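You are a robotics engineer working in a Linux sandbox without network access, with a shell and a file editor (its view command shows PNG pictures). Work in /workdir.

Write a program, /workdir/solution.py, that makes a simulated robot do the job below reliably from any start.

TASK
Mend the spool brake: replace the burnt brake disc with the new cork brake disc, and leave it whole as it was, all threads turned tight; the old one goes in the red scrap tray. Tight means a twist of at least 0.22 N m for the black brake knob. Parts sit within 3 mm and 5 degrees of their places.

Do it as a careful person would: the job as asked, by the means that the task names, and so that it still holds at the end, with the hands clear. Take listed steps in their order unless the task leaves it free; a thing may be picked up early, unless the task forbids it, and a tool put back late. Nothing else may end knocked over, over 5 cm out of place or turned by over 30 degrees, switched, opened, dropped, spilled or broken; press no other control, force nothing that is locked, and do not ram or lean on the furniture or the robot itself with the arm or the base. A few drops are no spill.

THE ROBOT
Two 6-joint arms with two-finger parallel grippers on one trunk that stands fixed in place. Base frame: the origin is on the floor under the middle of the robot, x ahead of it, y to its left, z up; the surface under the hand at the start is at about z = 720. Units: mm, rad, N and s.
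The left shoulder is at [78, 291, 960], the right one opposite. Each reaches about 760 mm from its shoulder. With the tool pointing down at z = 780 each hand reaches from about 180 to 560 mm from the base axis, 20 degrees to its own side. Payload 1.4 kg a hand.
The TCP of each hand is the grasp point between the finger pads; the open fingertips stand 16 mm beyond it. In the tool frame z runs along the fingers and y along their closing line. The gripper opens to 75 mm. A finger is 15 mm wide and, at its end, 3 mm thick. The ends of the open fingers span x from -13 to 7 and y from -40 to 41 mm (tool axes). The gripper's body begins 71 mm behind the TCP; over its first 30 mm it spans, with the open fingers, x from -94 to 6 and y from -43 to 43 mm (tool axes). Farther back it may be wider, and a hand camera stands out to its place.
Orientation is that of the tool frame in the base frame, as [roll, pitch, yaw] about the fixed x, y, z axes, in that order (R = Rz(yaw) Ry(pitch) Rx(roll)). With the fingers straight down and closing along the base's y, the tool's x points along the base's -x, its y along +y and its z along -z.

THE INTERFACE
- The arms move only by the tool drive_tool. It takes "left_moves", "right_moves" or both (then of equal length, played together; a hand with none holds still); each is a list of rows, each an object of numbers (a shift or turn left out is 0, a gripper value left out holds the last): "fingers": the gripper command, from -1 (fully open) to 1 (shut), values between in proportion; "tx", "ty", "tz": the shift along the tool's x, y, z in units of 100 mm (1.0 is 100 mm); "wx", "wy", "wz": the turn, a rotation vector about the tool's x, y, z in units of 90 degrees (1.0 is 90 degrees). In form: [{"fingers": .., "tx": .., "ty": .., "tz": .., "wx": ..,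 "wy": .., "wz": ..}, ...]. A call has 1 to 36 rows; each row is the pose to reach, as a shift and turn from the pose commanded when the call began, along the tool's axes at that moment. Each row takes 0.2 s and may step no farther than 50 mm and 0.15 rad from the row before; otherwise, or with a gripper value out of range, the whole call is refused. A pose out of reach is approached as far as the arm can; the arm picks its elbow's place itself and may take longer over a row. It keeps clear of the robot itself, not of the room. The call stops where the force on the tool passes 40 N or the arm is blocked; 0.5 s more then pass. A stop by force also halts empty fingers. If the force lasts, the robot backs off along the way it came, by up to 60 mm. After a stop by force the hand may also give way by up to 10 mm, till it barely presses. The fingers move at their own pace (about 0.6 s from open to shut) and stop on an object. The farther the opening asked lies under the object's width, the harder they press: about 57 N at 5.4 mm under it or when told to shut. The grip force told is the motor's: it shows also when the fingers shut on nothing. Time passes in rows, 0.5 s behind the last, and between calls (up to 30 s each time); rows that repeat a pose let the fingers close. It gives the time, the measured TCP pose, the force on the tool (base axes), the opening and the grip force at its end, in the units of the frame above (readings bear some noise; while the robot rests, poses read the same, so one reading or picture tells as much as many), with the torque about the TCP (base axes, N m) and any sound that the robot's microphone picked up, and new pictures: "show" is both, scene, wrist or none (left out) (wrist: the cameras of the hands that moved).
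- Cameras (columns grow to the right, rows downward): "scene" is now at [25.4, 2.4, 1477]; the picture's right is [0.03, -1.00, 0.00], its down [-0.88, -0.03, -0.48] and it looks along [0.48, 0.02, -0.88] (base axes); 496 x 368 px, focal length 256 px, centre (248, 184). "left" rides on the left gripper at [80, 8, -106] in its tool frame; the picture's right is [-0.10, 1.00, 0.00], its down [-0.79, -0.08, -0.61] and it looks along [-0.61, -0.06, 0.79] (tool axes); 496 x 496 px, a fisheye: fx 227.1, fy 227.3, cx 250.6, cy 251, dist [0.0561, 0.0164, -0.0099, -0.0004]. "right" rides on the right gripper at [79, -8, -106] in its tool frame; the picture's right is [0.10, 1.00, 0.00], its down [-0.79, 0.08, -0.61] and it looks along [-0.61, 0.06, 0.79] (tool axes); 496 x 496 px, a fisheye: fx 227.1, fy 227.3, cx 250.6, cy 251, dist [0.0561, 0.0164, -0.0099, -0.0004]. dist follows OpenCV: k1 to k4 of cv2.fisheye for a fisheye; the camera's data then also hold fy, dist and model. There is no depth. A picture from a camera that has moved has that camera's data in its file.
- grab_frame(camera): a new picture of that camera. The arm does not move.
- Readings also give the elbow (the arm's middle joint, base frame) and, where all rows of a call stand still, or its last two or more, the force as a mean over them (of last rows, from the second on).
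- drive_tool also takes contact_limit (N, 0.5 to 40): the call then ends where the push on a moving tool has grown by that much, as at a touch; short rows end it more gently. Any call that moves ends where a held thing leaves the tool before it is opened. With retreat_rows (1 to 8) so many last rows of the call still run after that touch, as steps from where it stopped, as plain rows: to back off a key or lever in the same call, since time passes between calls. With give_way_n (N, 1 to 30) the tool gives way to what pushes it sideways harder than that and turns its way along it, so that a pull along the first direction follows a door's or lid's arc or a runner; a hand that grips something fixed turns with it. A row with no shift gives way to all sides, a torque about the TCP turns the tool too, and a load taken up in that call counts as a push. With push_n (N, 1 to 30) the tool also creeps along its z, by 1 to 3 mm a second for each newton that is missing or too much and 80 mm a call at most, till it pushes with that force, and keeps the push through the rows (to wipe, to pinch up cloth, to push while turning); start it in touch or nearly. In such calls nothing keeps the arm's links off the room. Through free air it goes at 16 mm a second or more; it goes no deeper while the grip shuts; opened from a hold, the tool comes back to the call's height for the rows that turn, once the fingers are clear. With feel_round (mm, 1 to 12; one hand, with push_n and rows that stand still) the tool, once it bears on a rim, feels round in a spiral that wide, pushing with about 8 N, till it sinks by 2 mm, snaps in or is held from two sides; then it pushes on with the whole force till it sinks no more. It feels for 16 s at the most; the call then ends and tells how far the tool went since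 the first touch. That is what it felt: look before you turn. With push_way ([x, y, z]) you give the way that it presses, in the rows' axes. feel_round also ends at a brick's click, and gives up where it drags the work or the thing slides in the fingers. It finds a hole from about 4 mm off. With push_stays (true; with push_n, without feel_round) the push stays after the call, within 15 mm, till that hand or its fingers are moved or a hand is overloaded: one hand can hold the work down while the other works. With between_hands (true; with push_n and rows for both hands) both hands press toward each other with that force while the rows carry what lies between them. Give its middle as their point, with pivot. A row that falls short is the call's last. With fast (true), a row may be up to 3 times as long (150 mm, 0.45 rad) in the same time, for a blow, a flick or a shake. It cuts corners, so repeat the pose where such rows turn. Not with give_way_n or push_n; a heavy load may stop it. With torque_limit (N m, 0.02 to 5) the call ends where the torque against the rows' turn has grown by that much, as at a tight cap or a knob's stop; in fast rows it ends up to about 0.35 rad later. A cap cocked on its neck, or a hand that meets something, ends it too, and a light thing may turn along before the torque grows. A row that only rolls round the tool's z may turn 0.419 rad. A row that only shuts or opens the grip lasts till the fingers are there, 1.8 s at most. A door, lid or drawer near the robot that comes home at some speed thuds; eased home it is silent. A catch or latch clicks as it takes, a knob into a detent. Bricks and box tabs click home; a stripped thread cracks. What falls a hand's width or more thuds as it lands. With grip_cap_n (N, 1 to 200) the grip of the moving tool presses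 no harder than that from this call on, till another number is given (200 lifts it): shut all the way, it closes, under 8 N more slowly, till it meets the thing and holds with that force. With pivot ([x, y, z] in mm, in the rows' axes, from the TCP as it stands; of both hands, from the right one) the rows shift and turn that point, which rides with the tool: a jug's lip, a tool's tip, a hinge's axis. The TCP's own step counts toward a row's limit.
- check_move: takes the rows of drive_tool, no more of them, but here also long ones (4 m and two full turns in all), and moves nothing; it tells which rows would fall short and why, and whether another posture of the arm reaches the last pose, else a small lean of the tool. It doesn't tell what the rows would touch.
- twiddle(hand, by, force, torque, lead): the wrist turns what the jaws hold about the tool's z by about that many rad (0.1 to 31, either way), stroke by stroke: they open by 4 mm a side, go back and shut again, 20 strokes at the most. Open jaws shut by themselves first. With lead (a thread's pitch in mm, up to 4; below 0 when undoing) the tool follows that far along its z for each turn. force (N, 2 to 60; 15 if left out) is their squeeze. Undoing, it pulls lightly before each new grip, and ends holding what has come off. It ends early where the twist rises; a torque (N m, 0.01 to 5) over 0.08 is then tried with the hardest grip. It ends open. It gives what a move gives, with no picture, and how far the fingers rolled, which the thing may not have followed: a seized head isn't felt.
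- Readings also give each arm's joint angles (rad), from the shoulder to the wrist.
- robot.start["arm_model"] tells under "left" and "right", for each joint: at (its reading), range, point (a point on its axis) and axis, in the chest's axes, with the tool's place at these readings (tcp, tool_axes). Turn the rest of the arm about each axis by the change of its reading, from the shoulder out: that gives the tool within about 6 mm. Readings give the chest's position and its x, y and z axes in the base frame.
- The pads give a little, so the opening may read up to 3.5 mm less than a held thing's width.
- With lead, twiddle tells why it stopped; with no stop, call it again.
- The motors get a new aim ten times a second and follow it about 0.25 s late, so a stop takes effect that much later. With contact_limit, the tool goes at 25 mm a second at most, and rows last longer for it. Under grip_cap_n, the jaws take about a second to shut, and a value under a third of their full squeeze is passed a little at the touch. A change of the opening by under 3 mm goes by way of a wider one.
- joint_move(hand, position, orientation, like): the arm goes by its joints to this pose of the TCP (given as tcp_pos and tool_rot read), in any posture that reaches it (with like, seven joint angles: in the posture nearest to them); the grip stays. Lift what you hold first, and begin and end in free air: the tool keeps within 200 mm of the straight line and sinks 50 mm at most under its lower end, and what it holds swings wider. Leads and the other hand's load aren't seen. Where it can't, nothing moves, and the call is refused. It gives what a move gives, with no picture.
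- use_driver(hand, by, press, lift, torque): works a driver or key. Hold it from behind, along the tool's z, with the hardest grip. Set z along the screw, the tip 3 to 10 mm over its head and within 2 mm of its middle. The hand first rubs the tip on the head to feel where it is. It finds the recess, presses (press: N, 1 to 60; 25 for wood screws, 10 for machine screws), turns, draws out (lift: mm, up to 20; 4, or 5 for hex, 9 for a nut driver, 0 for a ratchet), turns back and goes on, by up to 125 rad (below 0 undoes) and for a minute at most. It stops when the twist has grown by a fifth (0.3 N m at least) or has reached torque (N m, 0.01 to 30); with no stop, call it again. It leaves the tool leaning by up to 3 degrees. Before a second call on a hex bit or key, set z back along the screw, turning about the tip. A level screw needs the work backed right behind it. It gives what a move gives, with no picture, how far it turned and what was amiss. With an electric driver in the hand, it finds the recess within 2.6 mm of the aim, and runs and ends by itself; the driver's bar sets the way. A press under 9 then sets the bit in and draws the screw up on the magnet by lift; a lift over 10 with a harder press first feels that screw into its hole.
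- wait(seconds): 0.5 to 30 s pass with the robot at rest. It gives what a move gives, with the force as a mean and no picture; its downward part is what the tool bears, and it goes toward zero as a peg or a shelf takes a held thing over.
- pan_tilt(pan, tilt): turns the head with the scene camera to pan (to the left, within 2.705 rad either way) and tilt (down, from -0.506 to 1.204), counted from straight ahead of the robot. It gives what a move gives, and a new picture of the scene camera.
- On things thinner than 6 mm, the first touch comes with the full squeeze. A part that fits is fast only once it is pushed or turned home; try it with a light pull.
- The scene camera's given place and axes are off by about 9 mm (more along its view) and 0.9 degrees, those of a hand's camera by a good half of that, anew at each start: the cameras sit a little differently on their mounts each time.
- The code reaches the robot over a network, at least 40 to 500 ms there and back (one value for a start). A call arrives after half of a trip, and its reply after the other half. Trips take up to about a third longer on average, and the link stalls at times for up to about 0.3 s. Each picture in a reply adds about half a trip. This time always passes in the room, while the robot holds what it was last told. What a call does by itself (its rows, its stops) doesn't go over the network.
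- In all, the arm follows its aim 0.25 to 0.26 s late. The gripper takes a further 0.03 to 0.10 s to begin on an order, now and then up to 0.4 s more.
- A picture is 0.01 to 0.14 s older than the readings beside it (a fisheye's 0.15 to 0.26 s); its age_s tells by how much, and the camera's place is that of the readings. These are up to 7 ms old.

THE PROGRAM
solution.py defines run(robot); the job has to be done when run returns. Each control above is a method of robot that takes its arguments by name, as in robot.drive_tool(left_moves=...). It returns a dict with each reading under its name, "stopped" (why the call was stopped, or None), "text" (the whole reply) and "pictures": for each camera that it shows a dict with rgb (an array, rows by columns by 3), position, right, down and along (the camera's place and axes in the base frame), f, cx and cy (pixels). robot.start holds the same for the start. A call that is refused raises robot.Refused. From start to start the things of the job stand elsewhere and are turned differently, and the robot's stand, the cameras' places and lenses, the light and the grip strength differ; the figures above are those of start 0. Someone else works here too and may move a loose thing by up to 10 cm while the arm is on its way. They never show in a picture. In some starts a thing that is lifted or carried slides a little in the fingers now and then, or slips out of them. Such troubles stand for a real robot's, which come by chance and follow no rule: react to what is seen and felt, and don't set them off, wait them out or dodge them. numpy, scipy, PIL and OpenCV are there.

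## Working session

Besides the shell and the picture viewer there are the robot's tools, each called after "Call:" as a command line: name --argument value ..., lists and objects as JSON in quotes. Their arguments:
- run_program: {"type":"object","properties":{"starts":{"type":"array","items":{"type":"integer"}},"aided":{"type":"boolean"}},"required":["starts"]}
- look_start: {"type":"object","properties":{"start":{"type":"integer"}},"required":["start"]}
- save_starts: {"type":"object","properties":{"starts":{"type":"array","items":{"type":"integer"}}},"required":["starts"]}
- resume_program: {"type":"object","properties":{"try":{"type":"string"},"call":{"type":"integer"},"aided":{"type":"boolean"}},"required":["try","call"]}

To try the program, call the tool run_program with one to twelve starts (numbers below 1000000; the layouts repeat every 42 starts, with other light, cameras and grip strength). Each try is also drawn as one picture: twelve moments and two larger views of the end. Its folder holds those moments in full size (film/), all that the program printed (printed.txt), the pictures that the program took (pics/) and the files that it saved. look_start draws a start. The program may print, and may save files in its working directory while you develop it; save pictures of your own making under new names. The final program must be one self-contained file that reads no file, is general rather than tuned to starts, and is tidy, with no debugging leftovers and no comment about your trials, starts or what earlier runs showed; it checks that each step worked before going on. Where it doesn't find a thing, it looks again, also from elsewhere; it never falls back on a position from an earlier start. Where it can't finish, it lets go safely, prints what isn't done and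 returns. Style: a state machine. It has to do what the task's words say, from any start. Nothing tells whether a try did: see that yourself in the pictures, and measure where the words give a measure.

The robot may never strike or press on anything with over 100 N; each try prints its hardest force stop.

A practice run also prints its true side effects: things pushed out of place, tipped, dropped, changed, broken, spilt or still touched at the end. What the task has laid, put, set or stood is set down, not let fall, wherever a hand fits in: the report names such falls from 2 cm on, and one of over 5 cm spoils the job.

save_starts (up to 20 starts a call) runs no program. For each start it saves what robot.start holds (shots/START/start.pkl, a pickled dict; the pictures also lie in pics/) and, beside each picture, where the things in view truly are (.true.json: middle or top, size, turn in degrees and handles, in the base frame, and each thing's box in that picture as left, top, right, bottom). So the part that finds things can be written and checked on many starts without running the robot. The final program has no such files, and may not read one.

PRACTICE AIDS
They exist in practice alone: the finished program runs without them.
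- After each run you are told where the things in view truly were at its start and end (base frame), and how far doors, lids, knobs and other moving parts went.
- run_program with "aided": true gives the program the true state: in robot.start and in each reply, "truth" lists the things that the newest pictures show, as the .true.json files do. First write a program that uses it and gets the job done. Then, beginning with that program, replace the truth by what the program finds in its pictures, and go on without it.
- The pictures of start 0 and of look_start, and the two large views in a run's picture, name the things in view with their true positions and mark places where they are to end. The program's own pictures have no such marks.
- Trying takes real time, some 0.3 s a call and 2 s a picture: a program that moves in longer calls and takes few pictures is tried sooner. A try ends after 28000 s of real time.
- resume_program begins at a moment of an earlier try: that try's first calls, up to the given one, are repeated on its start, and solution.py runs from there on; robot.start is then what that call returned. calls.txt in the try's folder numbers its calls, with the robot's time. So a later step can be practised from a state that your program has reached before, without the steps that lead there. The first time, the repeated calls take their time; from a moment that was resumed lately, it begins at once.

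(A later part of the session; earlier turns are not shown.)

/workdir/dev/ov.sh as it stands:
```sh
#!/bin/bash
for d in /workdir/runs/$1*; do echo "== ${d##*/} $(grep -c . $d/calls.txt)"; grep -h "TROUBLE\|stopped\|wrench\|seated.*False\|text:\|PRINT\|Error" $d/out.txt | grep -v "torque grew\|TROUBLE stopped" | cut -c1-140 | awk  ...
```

```bash
cd /workdir; dev/ov.sh 024; grep -h "route\|TROUBLE\|STATE" runs/024_start1035/out.txt | cut -c1-110
```

```text
== 024_start1035 243
239  824   wrench True [15. -7. 53.]
  0    0 STATE survey
  3    7 STATE search
  5   19 STATE unscrew_knob
  7   35  route knob right lean 19.0 cost 13 veer 0 to [ 370. -104.] off [-1.5  2.   4.2] [ 2.4 -0.7 -0.1] mou
 66  268 STATE park_knob
 71  285 STATE park_bush
 72  294  route bush right lean 30.0 cost 13 veer 0 to [582. -96.] off [-2.  -0.8  5.3] [ 1.7 -0.6  0.4] mount
 82  326 STATE park_hub
 84  341  route hub left lean 35.0 cost 18 veer 0 to [610.  52.] off [ 2.9 15.  -4.7] [1.3 2.1 2.3] mount True
 95  370 STATE scrap_burnt_disc
 97  383  route burnt disc right lean 19.0 cost 3 veer 0 to [ 500.9 -205.1] off [-0.4  0.3  3.8] [ 2.4 -0.5 -0
107  408 STATE fit_cork_disc
109  419  route cork disc left lean 13.0 cost 30 veer 0 to [468.6   2.6] off [ 4.  15.  -5.2] [1.8 3.1 2.3] mo
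123  453 STATE fit_hub
124  457  route hub left lean 35.0 cost 15 veer 0 to [468.6   2.6] off [ 2.8 13.  -0.4] [2.2 1.7 2.2] mount Tr
141  494 STATE fit_bush
143  507  route bush right lean 30.0 cost 10 veer 0 to [468.6   2.6] off [-1.5 -0.2  2.9] [ 2.2 -0.6  0.2] mou
158  543 STATE fit_knob
160  557  route knob left lean 19.0 cost 8 veer 40 to [468.6   2.6] off [ 3.5 14.6 -5.8] [1.3 2.4 2.3] mount T
183  620 STATE tighten_knob
184  624  route knob left lean 19.0 cost 3 veer 0 to [468.6   2.6] off [ 3.1 14.5 -1.6] [1.8 1.8 2.1] mount Tr
242  829 STATE rest
```

```bash
cd /workdir && ls && cat dev/build.sh && dev/build.sh final && cmp solution.py dev/solution_023.py && echo same && wc solution.py
```

```text
dev
pics
runs
shots
solution.py
src
start0
#!/bin/bash
# build.sh -> dev/lib.py ; build.sh dev [extra.py] -> logged solution.py ; build.sh final
cd /workdir; cat src/*.py > dev/lib.py
if [ "$1" = final ]; then cat src/*.py > solution.py
elif [ "$1" = dev ]; then cat src/*.py ${2:+dev/$2} dev/rec.py > solution.py; fi
same
 1773  9349 80248 solution.py
```

```bash
cd /workdir && cat src/00_head.py src/10_geometry.py src/50_hand.py src/60_plan.py
```

```text
"""Mends the spool brake: the burnt disc goes to the scrap tray, the cork disc onto the spindle.

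The head's camera charts the table once. From then on a hand steers by its own camera: the
stand's plate tells where the hand truly is, and each part is found by fitting its outline.
The job is a state machine (class Job) that picks the next state from what is known of the
parts, so that a part that slips or is moved is looked for and fetched again.

Lengths are in mm, angles in rad; a pose is a 4 x 4 matrix in the base frame.
"""

from collections import Counter, namedtuple

import cv2
import numpy as np
from scipy import ndimage
from scipy.optimize import least_squares
from scipy.spatial.transform import Rotation

UP = np.array([0.0, 0.0, 1.0])
DEG = np.pi / 180


class Trouble(Exception):
    """A step did not work."""


# ---------------------------------------------------------------- geometry

def turn(vector):
    return cv2.Rodrigues(np.asarray(vector, float))[0]


def turn_vector(matrix):
    return Rotation.from_matrix(matrix).as_rotvec()


def pose(position=(0, 0, 0), axes=None):
    frame = np.eye(4)
    frame[:3, 3] = position
    if axes is not None:
        frame[:3, :3] = axes
    return frame


def inverse(frame):
    return pose(-frame[:3, :3].T @ frame[:3, 3], frame[:3, :3].T)


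def carry(frame, points):
    """Points given in a frame, expressed in that frame's parent."""
    return np.asarray(points, float) @ frame[:3, :3].T + frame[:3, 3]


def shifted(frame, shift):
    return pose(frame[:3, 3] + shift, frame[:3, :3])


def raised(frame, height):
    return shifted(frame, height * UP)


def swung(frame, point, vector):
    """The frame turned by a rotation vector about a point."""
    axes = turn(vector)
    return pose(point + axes @ (frame[:3, 3] - point), axes @ frame[:3, :3])


def gap(a, b):
    """Distance and angle between two poses."""
    return (np.linalg.norm(a[:3, 3] - b[:3, 3]),
            np.linalg.norm(turn_vector(a[:3, :3].T @ b[:3, :3])))


def line(a, b, step=35.0, angle=0.11):
    """Evenly spaced poses from a (left out) to b."""
    distance, twist = gap(a, b)
    count = int(max(distance / step, twist / angle)) + 1
    vector = turn_vector(b[:3, :3] @ a[:3, :3].T)
    return [pose(a[:3, 3] + (b[:3, 3] - a[:3, 3]) * share, turn(vector * share) @ a[:3, :3])
            for share in np.arange(1, count + 1) / count]


def unit(vectors):
    return vectors / (np.linalg.norm(vectors, axis=-1, keepdims=True) + 1e-12)


def heading(angle):
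    return np.array([np.cos(angle), np.sin(angle), 0.0])


def tool_axes(yaw, lean):
    """Fingers down and leaning forward along the heading, their closing line level."""
    return turn([0, 0, yaw]) @ turn([0, -lean, 0]) @ np.diag([-1.0, 1.0, -1.0])


def angle_about(axis, a, b):
    """The turn about an axis that takes one direction toward another."""
    return np.arctan2(axis @ np.cross(a, b), a @ b - (a @ axis) * (b @ axis))


def levelled(frame, height):
    """The frame stood upright at a height."""
    return pose(np.r_[frame[:2, 3], height], turn(np.arctan2(frame[1, 0], frame[0, 0]) * UP))


def slant(frame):
    return np.arccos(min(frame[2, 2], 1.0))


class Kinematics:
    """An arm of a swivel, three parallel hinges and two wrist joints whose axes meet."""

    JOINTS = [0, 1, 3, 4, 5, 6]
    LEAST_ELBOW = 0.45

    def __init__(self, model, chest):
        self.home = np.array(model["at"])[self.JOINTS]
        self.limits = np.array(model["range"])[self.JOINTS] + [0.06, -0.06]
        self.limits[2, 0] = self.LEAST_ELBOW
        self.points = carry(chest, model["point"])[self.JOINTS]
        self.axes = unit(np.array(model["axis"])[self.JOINTS] @ chest[:3, :3].T)
        axes = Rotation.from_matrix(np.array(model["tool_axes"]).T).as_matrix()
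        self.tool = chest @ pose(model["tcp"], axes)
        roll = self.axes[5]
        self.wrist = self.points[5] + roll * (roll @ (self.points[4] - self.points[5]))

    def reaches(self, target):
        """Whether all joints stay well within their ranges at this pose."""
        swivel, hinge, _, _, sway, roll = self.axes
        base, shoulder, elbow, knuckle = self.points[:4]
        motion = target @ inverse(self.tool)
        around = angle_about(swivel, self.wrist - base, carry(motion, self.wrist) - base)
        motion = swung(motion, base, -around * swivel)
        pitch = angle_about(hinge, roll, motion[:3, :3] @ roll)
        span = carry(motion, self.wrist) - turn(pitch * hinge) @ (self.wrist - knuckle) - shoulder
        upper, lower = elbow - shoulder, knuckle - elbow
        cosine = ((span @ span - upper @ upper - lower @ lower)
                  / (2 * np.linalg.norm(upper) * np.linalg.norm(lower)))
        if abs(cosine) >= 1:
            return False
        bend = np.arccos(cosine) - angle_about(hinge, upper, lower)
        lift = angle_about(hinge, upper + turn(bend * hinge) @ lower, span)
        rest = turn(-pitch * hinge) @ motion[:3, :3]
        aside = angle_about(sway, roll, rest @ roll)
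        twist = angle_about(roll, sway, turn(-aside * sway) @ rest @ sway)
        angles = self.home + [around, lift, bend, pitch - lift - bend, aside, twist]
        return bool(np.all((angles > self.limits[:, 0]) & (angles < self.limits[:, 1])))

    def bearing(self, point):
        return np.arctan2(point[1] - self.points[0, 1], point[0] - self.points[0, 0])


# ---------------------------------------------------------------- an arm with its hand

OPEN = 75.0
PLATFORM_FRONT, PLATFORM_SIDE, PLATFORM_TOP = 174.0, 445.0, 856.0


class Hand:
    """Its poses are true ones: the readings, corrected by what its camera last saw."""

    def __init__(self, robot, side):
        self.robot, self.side = robot, side
        start = robot.start
        chest = pose(start["chest position"],
                     Rotation.from_matrix(np.array(start["chest axes"]).T).as_matrix())
        self.arm = Kinematics(start["arm_model"][side], chest)
        self.take(start)
        self.command = self.reading
        self.offset, self.tilt, self.corrected = np.zeros(3), np.eye(3), False
        self.open_views = [View(start["pictures"][side])]
        self.mount = inverse(self.reading) @ self.open_views[0].frame
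        self.told_mount, self.calibrated = self.mount, False

    def take(self, reply):
        self.reply = reply
        axes = Rotation.from_euler("xyz", reply[self.side + "_tool_rot"]).as_matrix()
        self.reading = pose(reply[self.side + "_tcp_pos"], axes)
        self.width = reply[self.side + "_width"]
        self.moment = np.array(reply[self.side + "_moment"])

    def as_true(self, frame):
        return pose(frame[:3, 3] + self.offset, self.tilt @ frame[:3, :3])

    def as_read(self, frame):
        return pose(frame[:3, 3] - self.offset, self.tilt.T @ frame[:3, :3])

    @property
    def frame(self):
        return self.as_true(self.reading)

    @property
    def aim(self):
        return self.as_true(self.command)

    def correct(self, camera):
        """Takes in the camera's true pose."""
        true = camera @ inverse(self.mount)
        self.offset = true[:3, 3] - self.reading[:3, 3]
        self.tilt = true[:3, :3] @ self.reading[:3, :3].T
        self.corrected = True

    def bearing(self, frame):
        return self.arm.bearing(frame[:3, 3])

    def platform_depth(self, frame):
        """How far the hand would have to rise to be clear of the robot's own platform."""
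        points = carry(self.as_read(frame), hand_points(OPEN))
        over = (points[:, 0] < PLATFORM_FRONT) & (np.abs(points[:, 1]) < PLATFORM_SIDE)
        return np.max(PLATFORM_TOP - points[over, 2], initial=-np.inf)

    def is_blind(self, frame, point):
        """Whether the platform would hide a point from its camera."""
        camera, point = (self.as_read(frame) @ self.mount)[:3, 3], point - self.offset
        share = max(camera[2] - PLATFORM_TOP, 0) / max(camera[2] - point[2], 1)
        return camera[0] + share * (point[0] - camera[0]) < PLATFORM_FRONT

    def strain(self, frame):
        """The cost of having little reach to spare, there and well above; infinite with none."""
        if self.platform_depth(frame) <= 0 and self.arm.reaches(self.as_read(frame)):
            higher = raised(frame, max(30, TABLE + 140 - frame[2, 3]))
            outward = heading(self.bearing(frame))
            for spare, cost in ((28, 0.0), (16, 3.0), (5, 12.0)):
                if self.arm.reaches(self.as_read(shifted(higher, spare * outward))):
                    return cost
        return np.inf

    def distance(self, point):
        return np.linalg.norm(point[:2] - self.arm.points[0, :2])

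    def high_pose(self, bearing, radius, height=990.0, lean=0.2):
        """A pose well over the table, in a direction from the shoulder."""
        point = np.r_[self.arm.points[0, :2], height] + radius * heading(bearing)
        return self.as_true(pose(point, tool_axes(bearing, lean)))

    def porch(self, frame):
        """The pose by which it comes from its rest to a place over the table, and goes back."""
        return self.high_pose(self.bearing(frame), np.clip(self.distance(frame[:3, 3]), 270, 340))

    def rest_pose(self):
        return self.high_pose(0.8 if self.side == "left" else -0.8, 275)

    def lookout(self, point):
        """A pose from which its camera overlooks a place."""
        radius = np.clip(self.distance(point) + 20, 270, 400)
        return self.high_pose(np.clip(self.arm.bearing(point), -1.2, 1.2), radius, 900.0, 0.0)

    def steer(self, target):
        """The aim that makes up for the soft arm's present lag."""
        lag = self.aim[:3, 3] - self.frame[:3, 3]
        sag = turn_vector(self.aim[:3, :3] @ self.frame[:3, :3].T)
        return pose(target[:3, 3] + lag.clip(-14, 14), turn(sag.clip(-0.1, 0.1)) @ target[:3, :3])

    def run(self, steps, **options):
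        """Plays (pose as read, opening or None) pairs; tells why it stopped, if it did."""
        for first in range(0, len(steps), 36):
            batch, rows = steps[first:first + 36], []
            for frame, opening in batch:
                step = inverse(self.command) @ frame
                values = np.r_[step[:3, 3] / 100, turn_vector(step[:3, :3]) / (90 * DEG)]
                rows.append(dict(zip(("tx", "ty", "tz", "wx", "wy", "wz"), values.tolist())))
                if opening is not None:
                    rows[-1]["fingers"] = float(1 - 2 * opening / OPEN)
            try:
                self.take(self.robot.drive_tool(**{self.side + "_moves": rows}, **options))
            except self.robot.Refused as refusal:
                raise Trouble(f"a move was refused: {refusal}") from refusal
            self.command = batch[-1][0]
            if self.reply["stopped"] or "out of reach" in self.reply["text"]:
                self.command = self.reading
                return self.reply["stopped"] or "the arm fell short"
        return None

    def go(self, *stations, step=35.0, opening=None, **options):
        """Moves in straight lines and comes to rest."""
        frames, last = [], self.aim
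        for station in stations:
            frames += line(last, station, step) + [station]
            last = station
        stopped = self.run([(self.as_read(frame), opening) for frame in frames + [last]], **options)
        if stopped:
            raise Trouble(stopped)

    def view(self):
        picture = self.reply["pictures"][self.side]
        if not self.calibrated and self.width > OPEN - 1:
            self.open_views.append(View(picture))
            mount, share = fit_mount(self.open_views[-3:], self.told_mount, OPEN)
            if share > 0.5:
                self.mount, self.calibrated = mount, share > 0.75
        view = View(picture, self.frame @ self.mount)
        hide_fingers(view, self.mount, self.width)
        return view

    def look(self, *stations, **options):
        self.go(*stations, show="wrist", **options)
        return self.view()


# ---------------------------------------------------------------- choosing hands and postures

LEANS = np.array([-32, -26, -20, -14, -8, 0, 7, 13, 19, 25, 30, 35]) * DEG
VEERS = np.array([0, -12, 12, -25, 25, -40, 40, -55, 55, -70, 70]) * DEG
EASY_LEAN = 11 * DEG
MOST_COST = 115             # a dearer way would have the hand strike something
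SWING = 45 * DEG            # the hand turns the knob from this far on one side to the other

Posture = namedtuple("Posture", "cost frame yaw")
Route = namedtuple("Route", "cost hand hold take give")


def cheapest(options):
    return min((option for option in options if option is not None and option.cost < MOST_COST),
               key=lambda option: option.cost, default=None)


class Planner:
    """Weighs the ways of handling one part: the hand should lean little and touch nothing."""

    def __init__(self, bench, part):
        self.bench, self.part = bench, part
        self.heights = bench.heights(part)
        self.points = hand_points(OPEN)

    def intrusion(self, frame):
        """The cost of what the hand would touch or come close to."""
        depths = self.bench.depths(self.heights, carry(frame, self.points))
        tips = 3 * (depths - max(3 - self.part.low, 0))
        return 0.5 * np.maximum(np.where(self.points[:, 2] > 0, tips, depths + 8), 0).sum()

    def posture(self, hand, hold, places):
        """The best of these (cost, pose) places and a heading there, or None."""
        options = []
        for cost, frame in places:
            swing = SWING if self.part is self.bench.knob and self.bench.on_axis(frame) else 0.0
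            for veer in VEERS:
                yaw = hand.bearing(frame) + veer
                grasps = [grasp(frame, yaw + side, hold) for side in {-swing, 0.0, swing}]
                rim = frame[:3, 3] - [self.part.radius, 0, 0]
                price = (cost + 0.1 * abs(veer) / DEG + max(map(self.intrusion, grasps))
                         + 15 * hand.is_blind(grasp(frame, yaw, hold), rim))
                options.append((Posture(price, frame, yaw), grasps))
        best = None
        for posture, grasps in sorted(options, key=lambda option: option[0].cost):
            if best and posture.cost >= best.cost:
                break
            strain = max(map(hand.strain, grasps))
            best = cheapest([best, posture._replace(cost=posture.cost + strain)])
        return best

    def route(self, hands, source, places):
        """The best way to take the part and set it down at one of the places, or None."""
        best, least = None, min((cost for cost, _ in places), default=0)
        for lean in sorted(LEANS, key=lambda lean: abs(lean - EASY_LEAN)):
            hold = self.part.hold(lean)
            cost = 0.35 * abs(lean - EASY_LEAN) / DEG + 4 * (lean > 32 * DEG)
            for hand in hands:
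                take = self.posture(hand, hold, [(cost, source)])
                if take is None or best and take.cost + least >= best.cost:
                    continue
                give = self.posture(hand, hold, places)
                if give is not None:
                    best = cheapest([best, Route(take.cost + give.cost, hand, hold, take, give)])
        return best

    def relays(self, hands, places):
        """Spots on the table from which the part can be taken on to one of the places."""
        onward = [(cost, frame, self.route(hands, frame, places))
                  for cost, frame in self.bench.spots(self.part)]
        return [(cost + route.cost, frame) for cost, frame, route in onward if route]

    def safe_level(self, hand, start, goal, hold):
        """The lowest height at which the hand, with what it holds, can pass between two poses."""
        points = self.points
        if hold is not None:
            rims = self.part.rims()[0][::4]
            points = np.vstack([points, carry(hold, rims), carry(hold, rims / 2), hold[:3, 3]])

        def level(frame):
            depth = self.bench.depths(self.heights, carry(frame, points)).max()
            return frame[2, 3] + max(depth + 18, hand.platform_depth(frame) + 10)

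        return max(map(level, [start] + line(start, goal, 10.0, 0.06)))
```

```bash
cd /workdir && cat src/70_handling.py src/80_thread.py
```

```text
# ---------------------------------------------------------------- handling the parts

# How far a part's pose may be off, along and about its own axes.
LYING = [5, 5, 5, 0.03, 0.03]
SPOTTED = [8, 8, 10, 0.05, 0.05]
SEATED = [0.3, 0.3, 5, 0.005, 0.005]
HELD = [4, 1, 4, 0.04, 0.06]
SLID = [9, 1, 9, 0.06, 0.25]


def around(point):
    """A point, and a ring of points about it."""
    return [point] + [point + 160 * heading(angle) for angle in np.arange(6) * 60 * DEG]


class Handler:
    """Picks parts up and sets them down, with one hand at work and the other at rest."""

    def __init__(self, robot):
        self.robot, self.bench = robot, Bench()
        self.hands = [Hand(robot, "left"), Hand(robot, "right")]
        self.hand = None

    @property
    def load(self):
        return next((part for part in self.bench.parts if part.base in self.hands), None)

    # ------------------------------------------------------------ moving

    def rest(self):
        """Takes the working hand out of the way."""
        hand = self.hand
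        if hand is not None:
            porch = hand.porch(hand.aim)
            level = Planner(self.bench, None).safe_level(hand, hand.aim, porch, None)
            clear = raised(hand.aim, np.clip(level - hand.aim[2, 3], 0, 90))
            hand.go(clear, porch, hand.rest_pose(), step=45, opening=OPEN)
        self.hand = None

    def employ(self, hand):
        """Makes this the working hand; the first time, it takes its bearings from the stand."""
        if hand is not self.hand and not hand.corrected:
            point = self.bench.stand.frame[:3, 3]
            if hand.distance(point) < 640:
                self.finds_stand(self.travel(hand, hand.lookout(point), opening=OPEN))

    def travel(self, hand, goal, **options):
        """Takes the hand over everything in its way, as low as it can, and returns its view."""
        start, stations = hand.aim, []
        if hand is not self.hand:
            self.rest()
            start = hand.porch(goal)
            stations, self.hand = [start], hand
        load = self.load
        level = Planner(self.bench, load).safe_level(hand, start, goal, load and load.local)
        stations += [raised(frame, level - frame[2, 3]) for frame in (start, goal)
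                     if level > frame[2, 3]]
        return hand.look(*stations, goal, **options)

    def home_in(self, target, observe, within, tries):
        """Steers the hand by sight to where target() wants it; returns the shift still missing.

        It always arrives from above, as the joints' friction then holds it back by the same."""
        hand = self.hand
        for _ in range(tries):
            goal = hand.steer(target())
            above = [raised(goal, 12)] if hand.aim[2, 3] < goal[2, 3] + 7 else []
            observe(hand.look(*above, goal, step=8))
            miss, angle = target()[:3, 3] - hand.frame[:3, 3], gap(hand.frame, target())[1]
            if np.linalg.norm(miss * [1, 1, 0.7]) < within and angle < within * DEG:
                break
        return miss

    # ------------------------------------------------------------ seeing

    def finds_stand(self, view):
        """Corrects the hand's pose by the stand or, where that has been moved, the stand's."""
        hand, stand = self.hand, self.bench.stand
        seen = fit_stand(view, stand.frame)
        if seen is None:
            rough = stand.find(view, stand.frame[:3, 3], 140)
            seen = None if rough is None else fit_stand(view, rough)
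        if seen is None:
            return False
        seen = min((seen @ pose(axes=turn(k * 90 * DEG * UP)) for k in range(4)),
                   key=lambda each: gap(view.frame @ each, stand.frame)[1])
        found = levelled(view.frame @ seen, TABLE)
        distance, angle = gap(found, stand.frame)
        if distance > (18 if hand.corrected else 60) or angle > (6 if hand.corrected else 10) * DEG:
            stand.frame = found
        view.frame = stand.frame @ inverse(seen)
        hand.correct(view.frame)
        for other in self.hands:
            if not other.corrected:
                other.offset = hand.offset * [1, 1, 0]
        return True

    def sight_stand(self, view):
        if not self.finds_stand(view):
            raise Trouble("the stand is not in sight")

    def finds_tray(self, view):
        """Brings up to date where the tray stands, if the view shows its outline."""
        tray = self.bench.tray
        guesses, rough = [tray.frame], tray.find(view, tray.frame[:3, 3], 130, tray.height - 4)
        if rough is not None:
            guesses += [pose(rough[:3, 3], tray.frame[:3, :3]), rough]
        fits = [fit_slab(view, guess, (tray.half, tray.height, 2.0), view.redless(), 5)
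                for guess in guesses]
        for seen, support in sorted(fits, key=lambda fit: -fit[1].sum()):
            if support.sum() >= 24 and tray.fills(view, view.frame @ seen):
                tray.frame = levelled(view.frame @ seen, TABLE)
                return True
        return False

    def sight_tray(self, view):
        """Finds the tray, from other places too if the view does not show it."""
        for point in around(self.bench.tray.frame[:3, 3]):
            if self.finds_tray(view):
                return
            view = self.travel(self.hand, self.hand.lookout(point))
            self.sight_load(view)
        raise Trouble("the scrap tray is not to be found")

    def spot_part(self, view, part, middle, half):
        """The part's pose where a view shows it within a square, or None."""
        fits = [fit_part(view, part, pose(point), SPOTTED)
                for point in part_candidates(view, part, middle, half)]
        fits = [fit for fit in fits if self.bench.may_lie(part, fit[0][:3, 3])]
        frame, quality = max(fits, key=lambda fit: fit[1], default=(None, 0))
        return frame if quality > 0.7 else None

    def sight_part(self, part, view):
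        """Brings up to date where a part lies as seen from the working hand."""
        if part.base is self.bench.stand:
            self.sight_stand(view)
            return
        frame, quality = fit_part(view, part, part.frame, LYING)
        if quality < 0.7:
            spotted = self.spot_part(view, part, part.frame[:3, 3], 130)
            if spotted is not None or quality < 0.35 or gap(frame, part.frame)[0] > 4:
                frame = spotted
        if frame is None:
            part.lose()
            raise Trouble(f"the {part.name} is not where it was")
        part.put(None, frame)

    def sight_load(self, view):
        """Checks that the hand still holds its part, and sees how that sits in the fingers now."""
        part, hand = self.load, self.hand
        self.check_grip(part)
        frame, quality = fit_part(view, part, part.frame, HELD)
        if quality < 0.8:
            slid, better = fit_part(view, part, part.frame, SLID, (24, 16, 10, 6, 3, 3))
            if better > quality + 0.1:
                frame, quality = slid, better
        if quality > 0.65:
            part.put(hand, frame)
        part.hide(view)
        return quality > 0.45

    def sight_both(self, view):
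        if not self.sight_load(view):
            raise Trouble(f"the {self.load.name} does not show in the hand")
        self.sight_stand(view)

    def grips(self, part):
        return part.squeeze + 3 < self.hand.width < part.width + 5

    def check_grip(self, part):
        if not self.grips(part):
            raise Trouble(f"the {part.name} is not between the fingers")

    def is_seated(self, part, view, slack=0.0):
        """Whether a view shows the part on the spindle, on its seat or within a slack over it."""
        seat = raised(self.bench.seat(part), slack / 2)
        frame, quality = fit_part(view, part, seat, SEATED)
        return quality > 0.55 and gap(frame, seat)[0] < 3.5 + slack / 2

    def is_on_stand(self, part, view):
        return self.is_seated(part, view, THREAD_LENGTH if part is self.bench.knob else 0.0)

    def check_on_top(self, part, view):
        """Checks that a part shows on the stand; if not, what belongs over it is in doubt."""
        if not self.is_on_stand(part, view):
            for doubted in self.bench.parts[:self.bench.parts.index(part)] or [part]:
                doubted.lose()
            raise Trouble(f"the {part.name} does not show on the stand")

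    # ------------------------------------------------------------ taking

    def places(self, part, base):
        """Where a part may be set down on the stand, in the tray or (None) on the table."""
        bench = self.bench
        if base is bench.stand:
            return [(0.0, bench.seat(part))]
        if base is bench.tray:
            return [(0.15 * np.hypot(x, y), base.frame @ pose([x, y, base.face]))
                    for x in (0, -12, 12) for y in (0, -25, 25)]
        kept = []
        if bench.hub.base is bench.stand and bench.cork.base is None:
            route = self.plan(bench.cork, bench.stand, self.hands)
            if route and not bench.on_axis(route.give.frame):
                kept.append((bench.cork, route.give.frame))
            if part is not bench.hub:
                spots = bench.spots(bench.hub, kept)
                route = Planner(bench, bench.hub).route(self.hands, bench.hub.frame, spots)
                kept += [(bench.hub, route.give.frame)] if route else []
        return bench.spots(part, kept)

    def plan(self, part, base, hands):
        """The best route to one of the part's places or, failing that, to a spot on the way."""
        planner, places = Planner(self.bench, part), self.places(part, base)
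        route = planner.route(hands, part.frame, places)
        if route is None and base is not None:
            route = planner.route(hands, part.frame, planner.relays(self.hands, places))
        return route

    def hover(self, part, route):
        """The pose from which the hand looks at a part before it takes it."""
        top = part.frame[2, 3] + part.height
        if self.bench.on_axis(part.frame):
            top = max(top, TABLE + SPINDLE_TOP)
        return raised(grasp(part.frame, route.take.yaw, route.hold),
                      top + 28 - part.frame[2, 3] - part.low)

    def approach(self, part, base):
        """Brings an open hand over the part, in a posture that will also do for setting it down."""
        route, fitted = self.plan(part, base, self.hands), part.base is self.bench.stand
        for _ in range(4):
            if route is None:
                raise Trouble(f"no hand can take the {part.name} there")
            hand = route.hand
            if not fitted:
                self.employ(hand)
            view = self.travel(hand, self.hover(part, route), opening=OPEN)
            self.sight_part(part, view)
            route = self.plan(part, base, [hand]) or self.plan(part, base, self.hands)
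            if route is not None and route.hand is hand:
                distance, angle = gap(hand.frame, self.hover(part, route))
                if distance < 22 and angle < 15 * DEG:
                    if fitted:
                        self.check_on_top(part, view)
                    return route
        raise Trouble(f"the hand does not get over the {part.name}")

    def straddle(self, part, route, rise=0.0):
        """Lowers the open fingers round the part."""
        def target(height):
            return lambda: raised(grasp(part.frame, route.take.yaw, route.hold), rise + height)

        def observe(view):
            self.sight_part(part, view)

        miss = self.home_in(target(part.height - part.low + 8 - rise), observe, 4, 3)
        if np.linalg.norm(miss) < 6:
            miss = self.home_in(target(0), observe, 2.0, 4)
        if np.linalg.norm(miss[:2]) > 3.5 or not -5.5 < miss[2] < 3:
            raise Trouble(f"the fingers do not get round the {part.name}")

    def fetch(self, part, base):
        """Picks the part up and lifts it clear."""
        route = self.approach(part, base)
        hand, threaded = self.hand, self.bench.on_axis(part.frame)
        propped = threaded or self.bench.board.beyond(part.frame[:3, 3]) < 0
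        self.straddle(part, route, 0.0 if propped else max(-part.low, 0))
        lift = TABLE + SPINDLE_TOP + 20 - part.frame[2, 3] if threaded else 30
        hand.go(opening=part.squeeze)
        self.check_grip(part)
        between = carry(inverse(hand.frame), part.frame[:3, 3]) * [1, 0, 1]
        part.put(hand, hand.frame @ pose(between, route.hold[:3, :3]))
        goal = raised(hand.aim, max(lift, 30) + 4)
        self.sight_load(hand.look(goal, step=8))
        if goal[2, 3] - hand.frame[2, 3] > 20:
            raise Trouble(f"the {part.name} does not come up")

    # ------------------------------------------------------------ setting down

    def bring(self, part, base, fit=None):
        """Takes a part to the stand, the tray or (None) the table, or one leg of the way."""
        if self.load is not part:
            self.fetch(part, base)
        planner, places = Planner(self.bench, part), self.places(part, base)
        give = planner.posture(self.hand, part.local, places)
        if give is None and base is not None:
            base = None
            give = planner.posture(self.hand, part.local, planner.relays(self.hands, places))
        if give is None:
            raise Trouble(f"there is no place for the {part.name}")
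        if base is self.bench.stand:
            over = self.on_spindle(part, give.yaw, SPINDLE_TOP + 20)
            self.sight_both(self.travel(self.hand, over))
            if gap(over, self.on_spindle(part, give.yaw, SPINDLE_TOP + 20))[0] < 30:
                (fit or self.slide_on)(part, give.yaw)
        else:
            self.set_down(part, base, give)

    def let_go(self, part, base, frame):
        """Opens the fingers, draws them off upward and returns the view from there."""
        hand = self.hand
        hand.go(raised(hand.aim, max(hand.frame[2, 3] - hand.aim[2, 3], 0)))
        hand.go(opening=min(part.width + 20, OPEN))
        part.put(base, frame)
        top = TABLE + SPINDLE_TOP if self.bench.on_axis(frame) else frame[2, 3]
        rise = max(top - frame[2, 3] - 16, part.height) - part.low + 28
        return hand.look(raised(hand.aim, rise), step=12)

    def carry_over(self, part, give):
        """Brings the held part over a place and returns the view from there."""
        view = self.travel(self.hand, raised(grasp(give.frame, give.yaw, part.local), 45))
        self.sight_load(view)
        return view

    def set_down(self, part, base, give):
        """Sets the held part down in the tray or (None) on the table, and looks where it lies."""
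        hand, bench = self.hand, self.bench
        view = self.carry_over(part, give)
        if base is bench.tray:
            self.sight_tray(view)
            give = Planner(bench, part).posture(hand, part.local, self.places(part, base))
            if give is None:
                raise Trouble("the hand does not reach into the scrap tray")
            self.carry_over(part, give)
        elif not bench.is_free(view, give.frame[:3, 3], part):
            raise Trouble(f"the place for the {part.name} is taken")
        under = min(part.low, 0)
        low = hand.steer(raised(grasp(give.frame, give.yaw, part.local), -under - 9))
        hand.go(raised(low, hand.aim[2, 3] - low[2, 3]), low, step=8)
        self.check_grip(part)
        view = self.let_go(part, None, pose(part.frame[:3, 3] + under * UP))
        self.sight_part(part, view)
        if base is bench.tray:
            part.hide(view)
            self.finds_tray(view)
            if base.beyond(part.frame[:3, 3]) < -20:
                part.put(base, part.frame)

    def on_spindle(self, part, yaw, height):
        """The hand's pose with the held part on the spindle's axis, at a height over the table."""
        return grasp(raised(self.bench.stand.frame, height), yaw, part.local)

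    def line_up(self, part, yaw, height, within):
        miss = self.home_in(lambda: self.on_spindle(part, yaw, height), self.sight_both, within, 4)
        if np.linalg.norm(miss[:2]) > 3:
            raise Trouble(f"the {part.name} does not line up with the spindle")

    def lower(self, part, yaw):
        """Slides the held part down the spindle, step by step, and wiggles it where it sticks."""
        hand, sticking = self.hand, 0
        for _ in range(16):
            left = part.frame[2, 3] - TABLE - part.seat
            if left < (6 if sticking else 2.5):
                return
            if sticking > 4:
                break
            goal = hand.steer(self.on_spindle(part, yaw, part.seat + max(left - 20, -1)))
            wiggle = [swung(shifted(goal, min(3 + 3 * sticking, 12) * heading(angle)),
                            part.frame[:3, 3], 0.1 * np.sin(angle) * UP)
                      for angle in np.arange(6 if sticking else 0) * 60 * DEG]
            before = part.frame[2, 3]
            view = hand.look(*wiggle, goal, step=8)
            self.check_grip(part)
            part.hide(view)
            self.finds_stand(view)
            sticking = sticking + 1 if before - part.frame[2, 3] < 0.3 * min(left, 20) else 0
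        raise Trouble(f"the {part.name} does not slide down the spindle")

    def slide_on(self, part, yaw):
        """Lowers the held part along the spindle and leaves it on its seat."""
        bench = self.bench
        self.line_up(part, yaw, SPINDLE_TOP + 10, 2.0)
        self.lower(part, yaw)
        view = self.let_go(part, bench.stand, bench.seat(part))
        self.sight_stand(view)
        if not self.is_seated(part, view):
            part.lose()
            raise Trouble(f"the {part.name} is not on its seat")


# ---------------------------------------------------------------- turning the knob

STROKE_OPENING = 60.0
GRIP_HEIGHT = 77.0          # the knob's underside over the table, halfway up its thread
STOP_TWIST, FULL_TWIST = 0.3, 0.5


class Strokes:
    """Commands that turn a hand about the spindle's true axis, learnt at three headings."""

    def __init__(self, handler, yaw, hold, height, observe, way):
        self.hand, self.stand, self.knob = handler.hand, handler.bench.stand, handler.bench.knob
        self.yaw, self.hold = yaw, hold
        self.start, self.end = -way * SWING, way * SWING
        angles, biases = [self.start, 0.0, self.end], []
        for angle in angles:
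            hand = self.hand
            goal = hand.steer(self.true(angle, height))
            observe(hand.look(*line(hand.aim, goal, angle=0.25)))
            biases.append(np.r_[hand.command[:3, 3] - hand.frame[:3, 3],
                                turn_vector(hand.command[:3, :3] @ hand.frame[:3, :3].T)])
        self.bias = np.polyfit(angles, biases, 2)

    @property
    def angle(self):
        """How far the hand stands from the middle of its stroke."""
        return angle_about(UP, self.command(0.0, 0.0)[:3, 1], self.hand.command[:3, 1])

    def true(self, angle, height):
        return grasp(raised(self.stand.frame, height), self.yaw + angle, self.hold)

    def command(self, angle, height):
        true, bias = self.true(angle, height), angle ** np.array([2, 1, 0]) @ self.bias
        return pose(true[:3, 3] + bias[:3], turn(bias[3:]) @ true[:3, :3])

    def sweep(self, start, end, height, pace=0.135):
        angles = np.linspace(start, end, int(abs(end - start) / pace) + 2)[1:]
        return [(self.command(angle, height), None) for angle in angles]

    def stroke(self, height, pace=0.135):
        return self.sweep(self.start, self.end, height, pace)

    def run(self, steps, **options):
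        stopped = self.hand.run(steps, **options)
        if stopped:
            raise Trouble(stopped)

    def regrip(self, height):
        """Opens, goes back to the stroke's start and shuts again."""
        here, there = self.command(self.angle, height), self.command(self.start, height)
        self.run([(here, None), (here, STROKE_OPENING)] + self.sweep(self.angle, self.start, height)
                 + [(there, None), (there, self.knob.squeeze)])

    def lifts(self, steps, height):
        """Plays the steps, then pulls lightly; tells whether the knob follows upward."""
        before = self.hand.reading[2, 3]
        self.run(steps + [(self.command(self.end, height + 12), None)] * 2)
        if self.hand.reading[2, 3] - before < 3:
            return False
        self.run([(self.command(self.end, height + 22), None)] * 2)
        return self.hand.reading[2, 3] - before > 9


class Threader(Handler):
    """Turns the knob off and on, in strokes of a quarter turn."""

    def take_knob(self, base, way):
        """Sets the open fingers round the knob on its thread, ready to turn it one way."""
        knob = self.bench.knob
        route = self.approach(knob, base)
        self.straddle(knob, route, GRIP_HEIGHT - knob.seat)
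        return Strokes(self, route.take.yaw, route.hold, GRIP_HEIGHT, self.sight_stand, way)

    def unscrew(self):
        """Turns till the knob comes off, and keeps it in the hand."""
        strokes, knob = self.take_knob(None, 1), self.bench.knob
        hand = self.hand
        for _ in range(40):
            strokes.regrip(GRIP_HEIGHT)
            self.check_grip(knob)
            level = hand.frame[2, 3]
            if strokes.lifts(strokes.stroke(GRIP_HEIGHT), GRIP_HEIGHT):
                under = TABLE + SPINDLE_TOP + hand.frame[2, 3] - level
                frame = hand.frame @ strokes.hold
                knob.put(hand, raised(frame, under - frame[2, 3]))
                self.sight_load(hand.look())
                return
        raise Trouble("the knob does not come off")

    def find_hole(self):
        """Presses the held knob on the spindle's tip."""
        hand = self.hand
        hand.go(raised(hand.aim, -14), step=4)

    def start_thread(self, knob, yaw):
        """Turns the held knob onto the thread by half a turn, and lets it go there."""
        hand, bench = self.hand, self.bench
        strokes = Strokes(self, yaw, knob.local, SPINDLE_TOP + 14, self.sight_both, -1)
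        for attempt in range(4):
            strokes.run(strokes.sweep(strokes.end, strokes.start, SPINDLE_TOP + 16))
            self.line_up(knob, yaw + strokes.start, SPINDLE_TOP + 4, 1.3)
            self.find_hole()
            strokes.hold = knob.local
            steps = strokes.stroke(SPINDLE_TOP - 9, 0.135 if attempt == 0 else 0.07)
            sway = min(attempt, 2) * 1.2 * DEG
            tip = hand.as_read(raised(bench.stand.frame, SPINDLE_TOP))[:3, 3]
            strokes.run([(swung(frame, tip, sway * heading(0.7 * index)), None)
                         for index, (frame, _) in enumerate(steps[:-1])] + steps[-1:])
            self.check_grip(knob)
            if not strokes.lifts([], SPINDLE_TOP):
                break
        else:
            raise Trouble("the thread does not take")
        strokes.regrip(SPINDLE_TOP - 1)
        self.check_grip(knob)
        if strokes.lifts(strokes.stroke(SPINDLE_TOP - 4), SPINDLE_TOP):
            raise Trouble("the thread does not hold")
        strokes.run([(strokes.command(strokes.end, SPINDLE_TOP - 1), None)] * 2)
        self.sight_stand(self.let_go(knob, bench.stand, bench.seat(knob)))

    def wrenches(self):
        """Turns on in small steps; tells whether the knob then resists with the full twist."""
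        hand = self.hand
        for _ in range(9):
            hand.go(swung(hand.aim, self.bench.stand.frame[:3, 3], -0.04 * UP))
            if (hand.tilt @ hand.moment)[2] >= FULL_TWIST:
                return True
        return False

    def tighten(self):
        """Turns the knob home, lets go and looks whether it sits down on the bush."""
        bench, knob = self.bench, self.bench.knob
        strokes = self.take_knob(bench.stand, -1)
        for _ in range(40):
            strokes.regrip(GRIP_HEIGHT)
            self.check_grip(knob)
            stopped = self.hand.run(strokes.stroke(GRIP_HEIGHT), torque_limit=STOP_TWIST)
            if stopped and self.wrenches():
                break
        else:
            raise Trouble("the knob does not come tight")
        view = self.let_go(knob, bench.stand, bench.seat(knob))
        self.sight_stand(view)
        return self.is_seated(knob, view)
```

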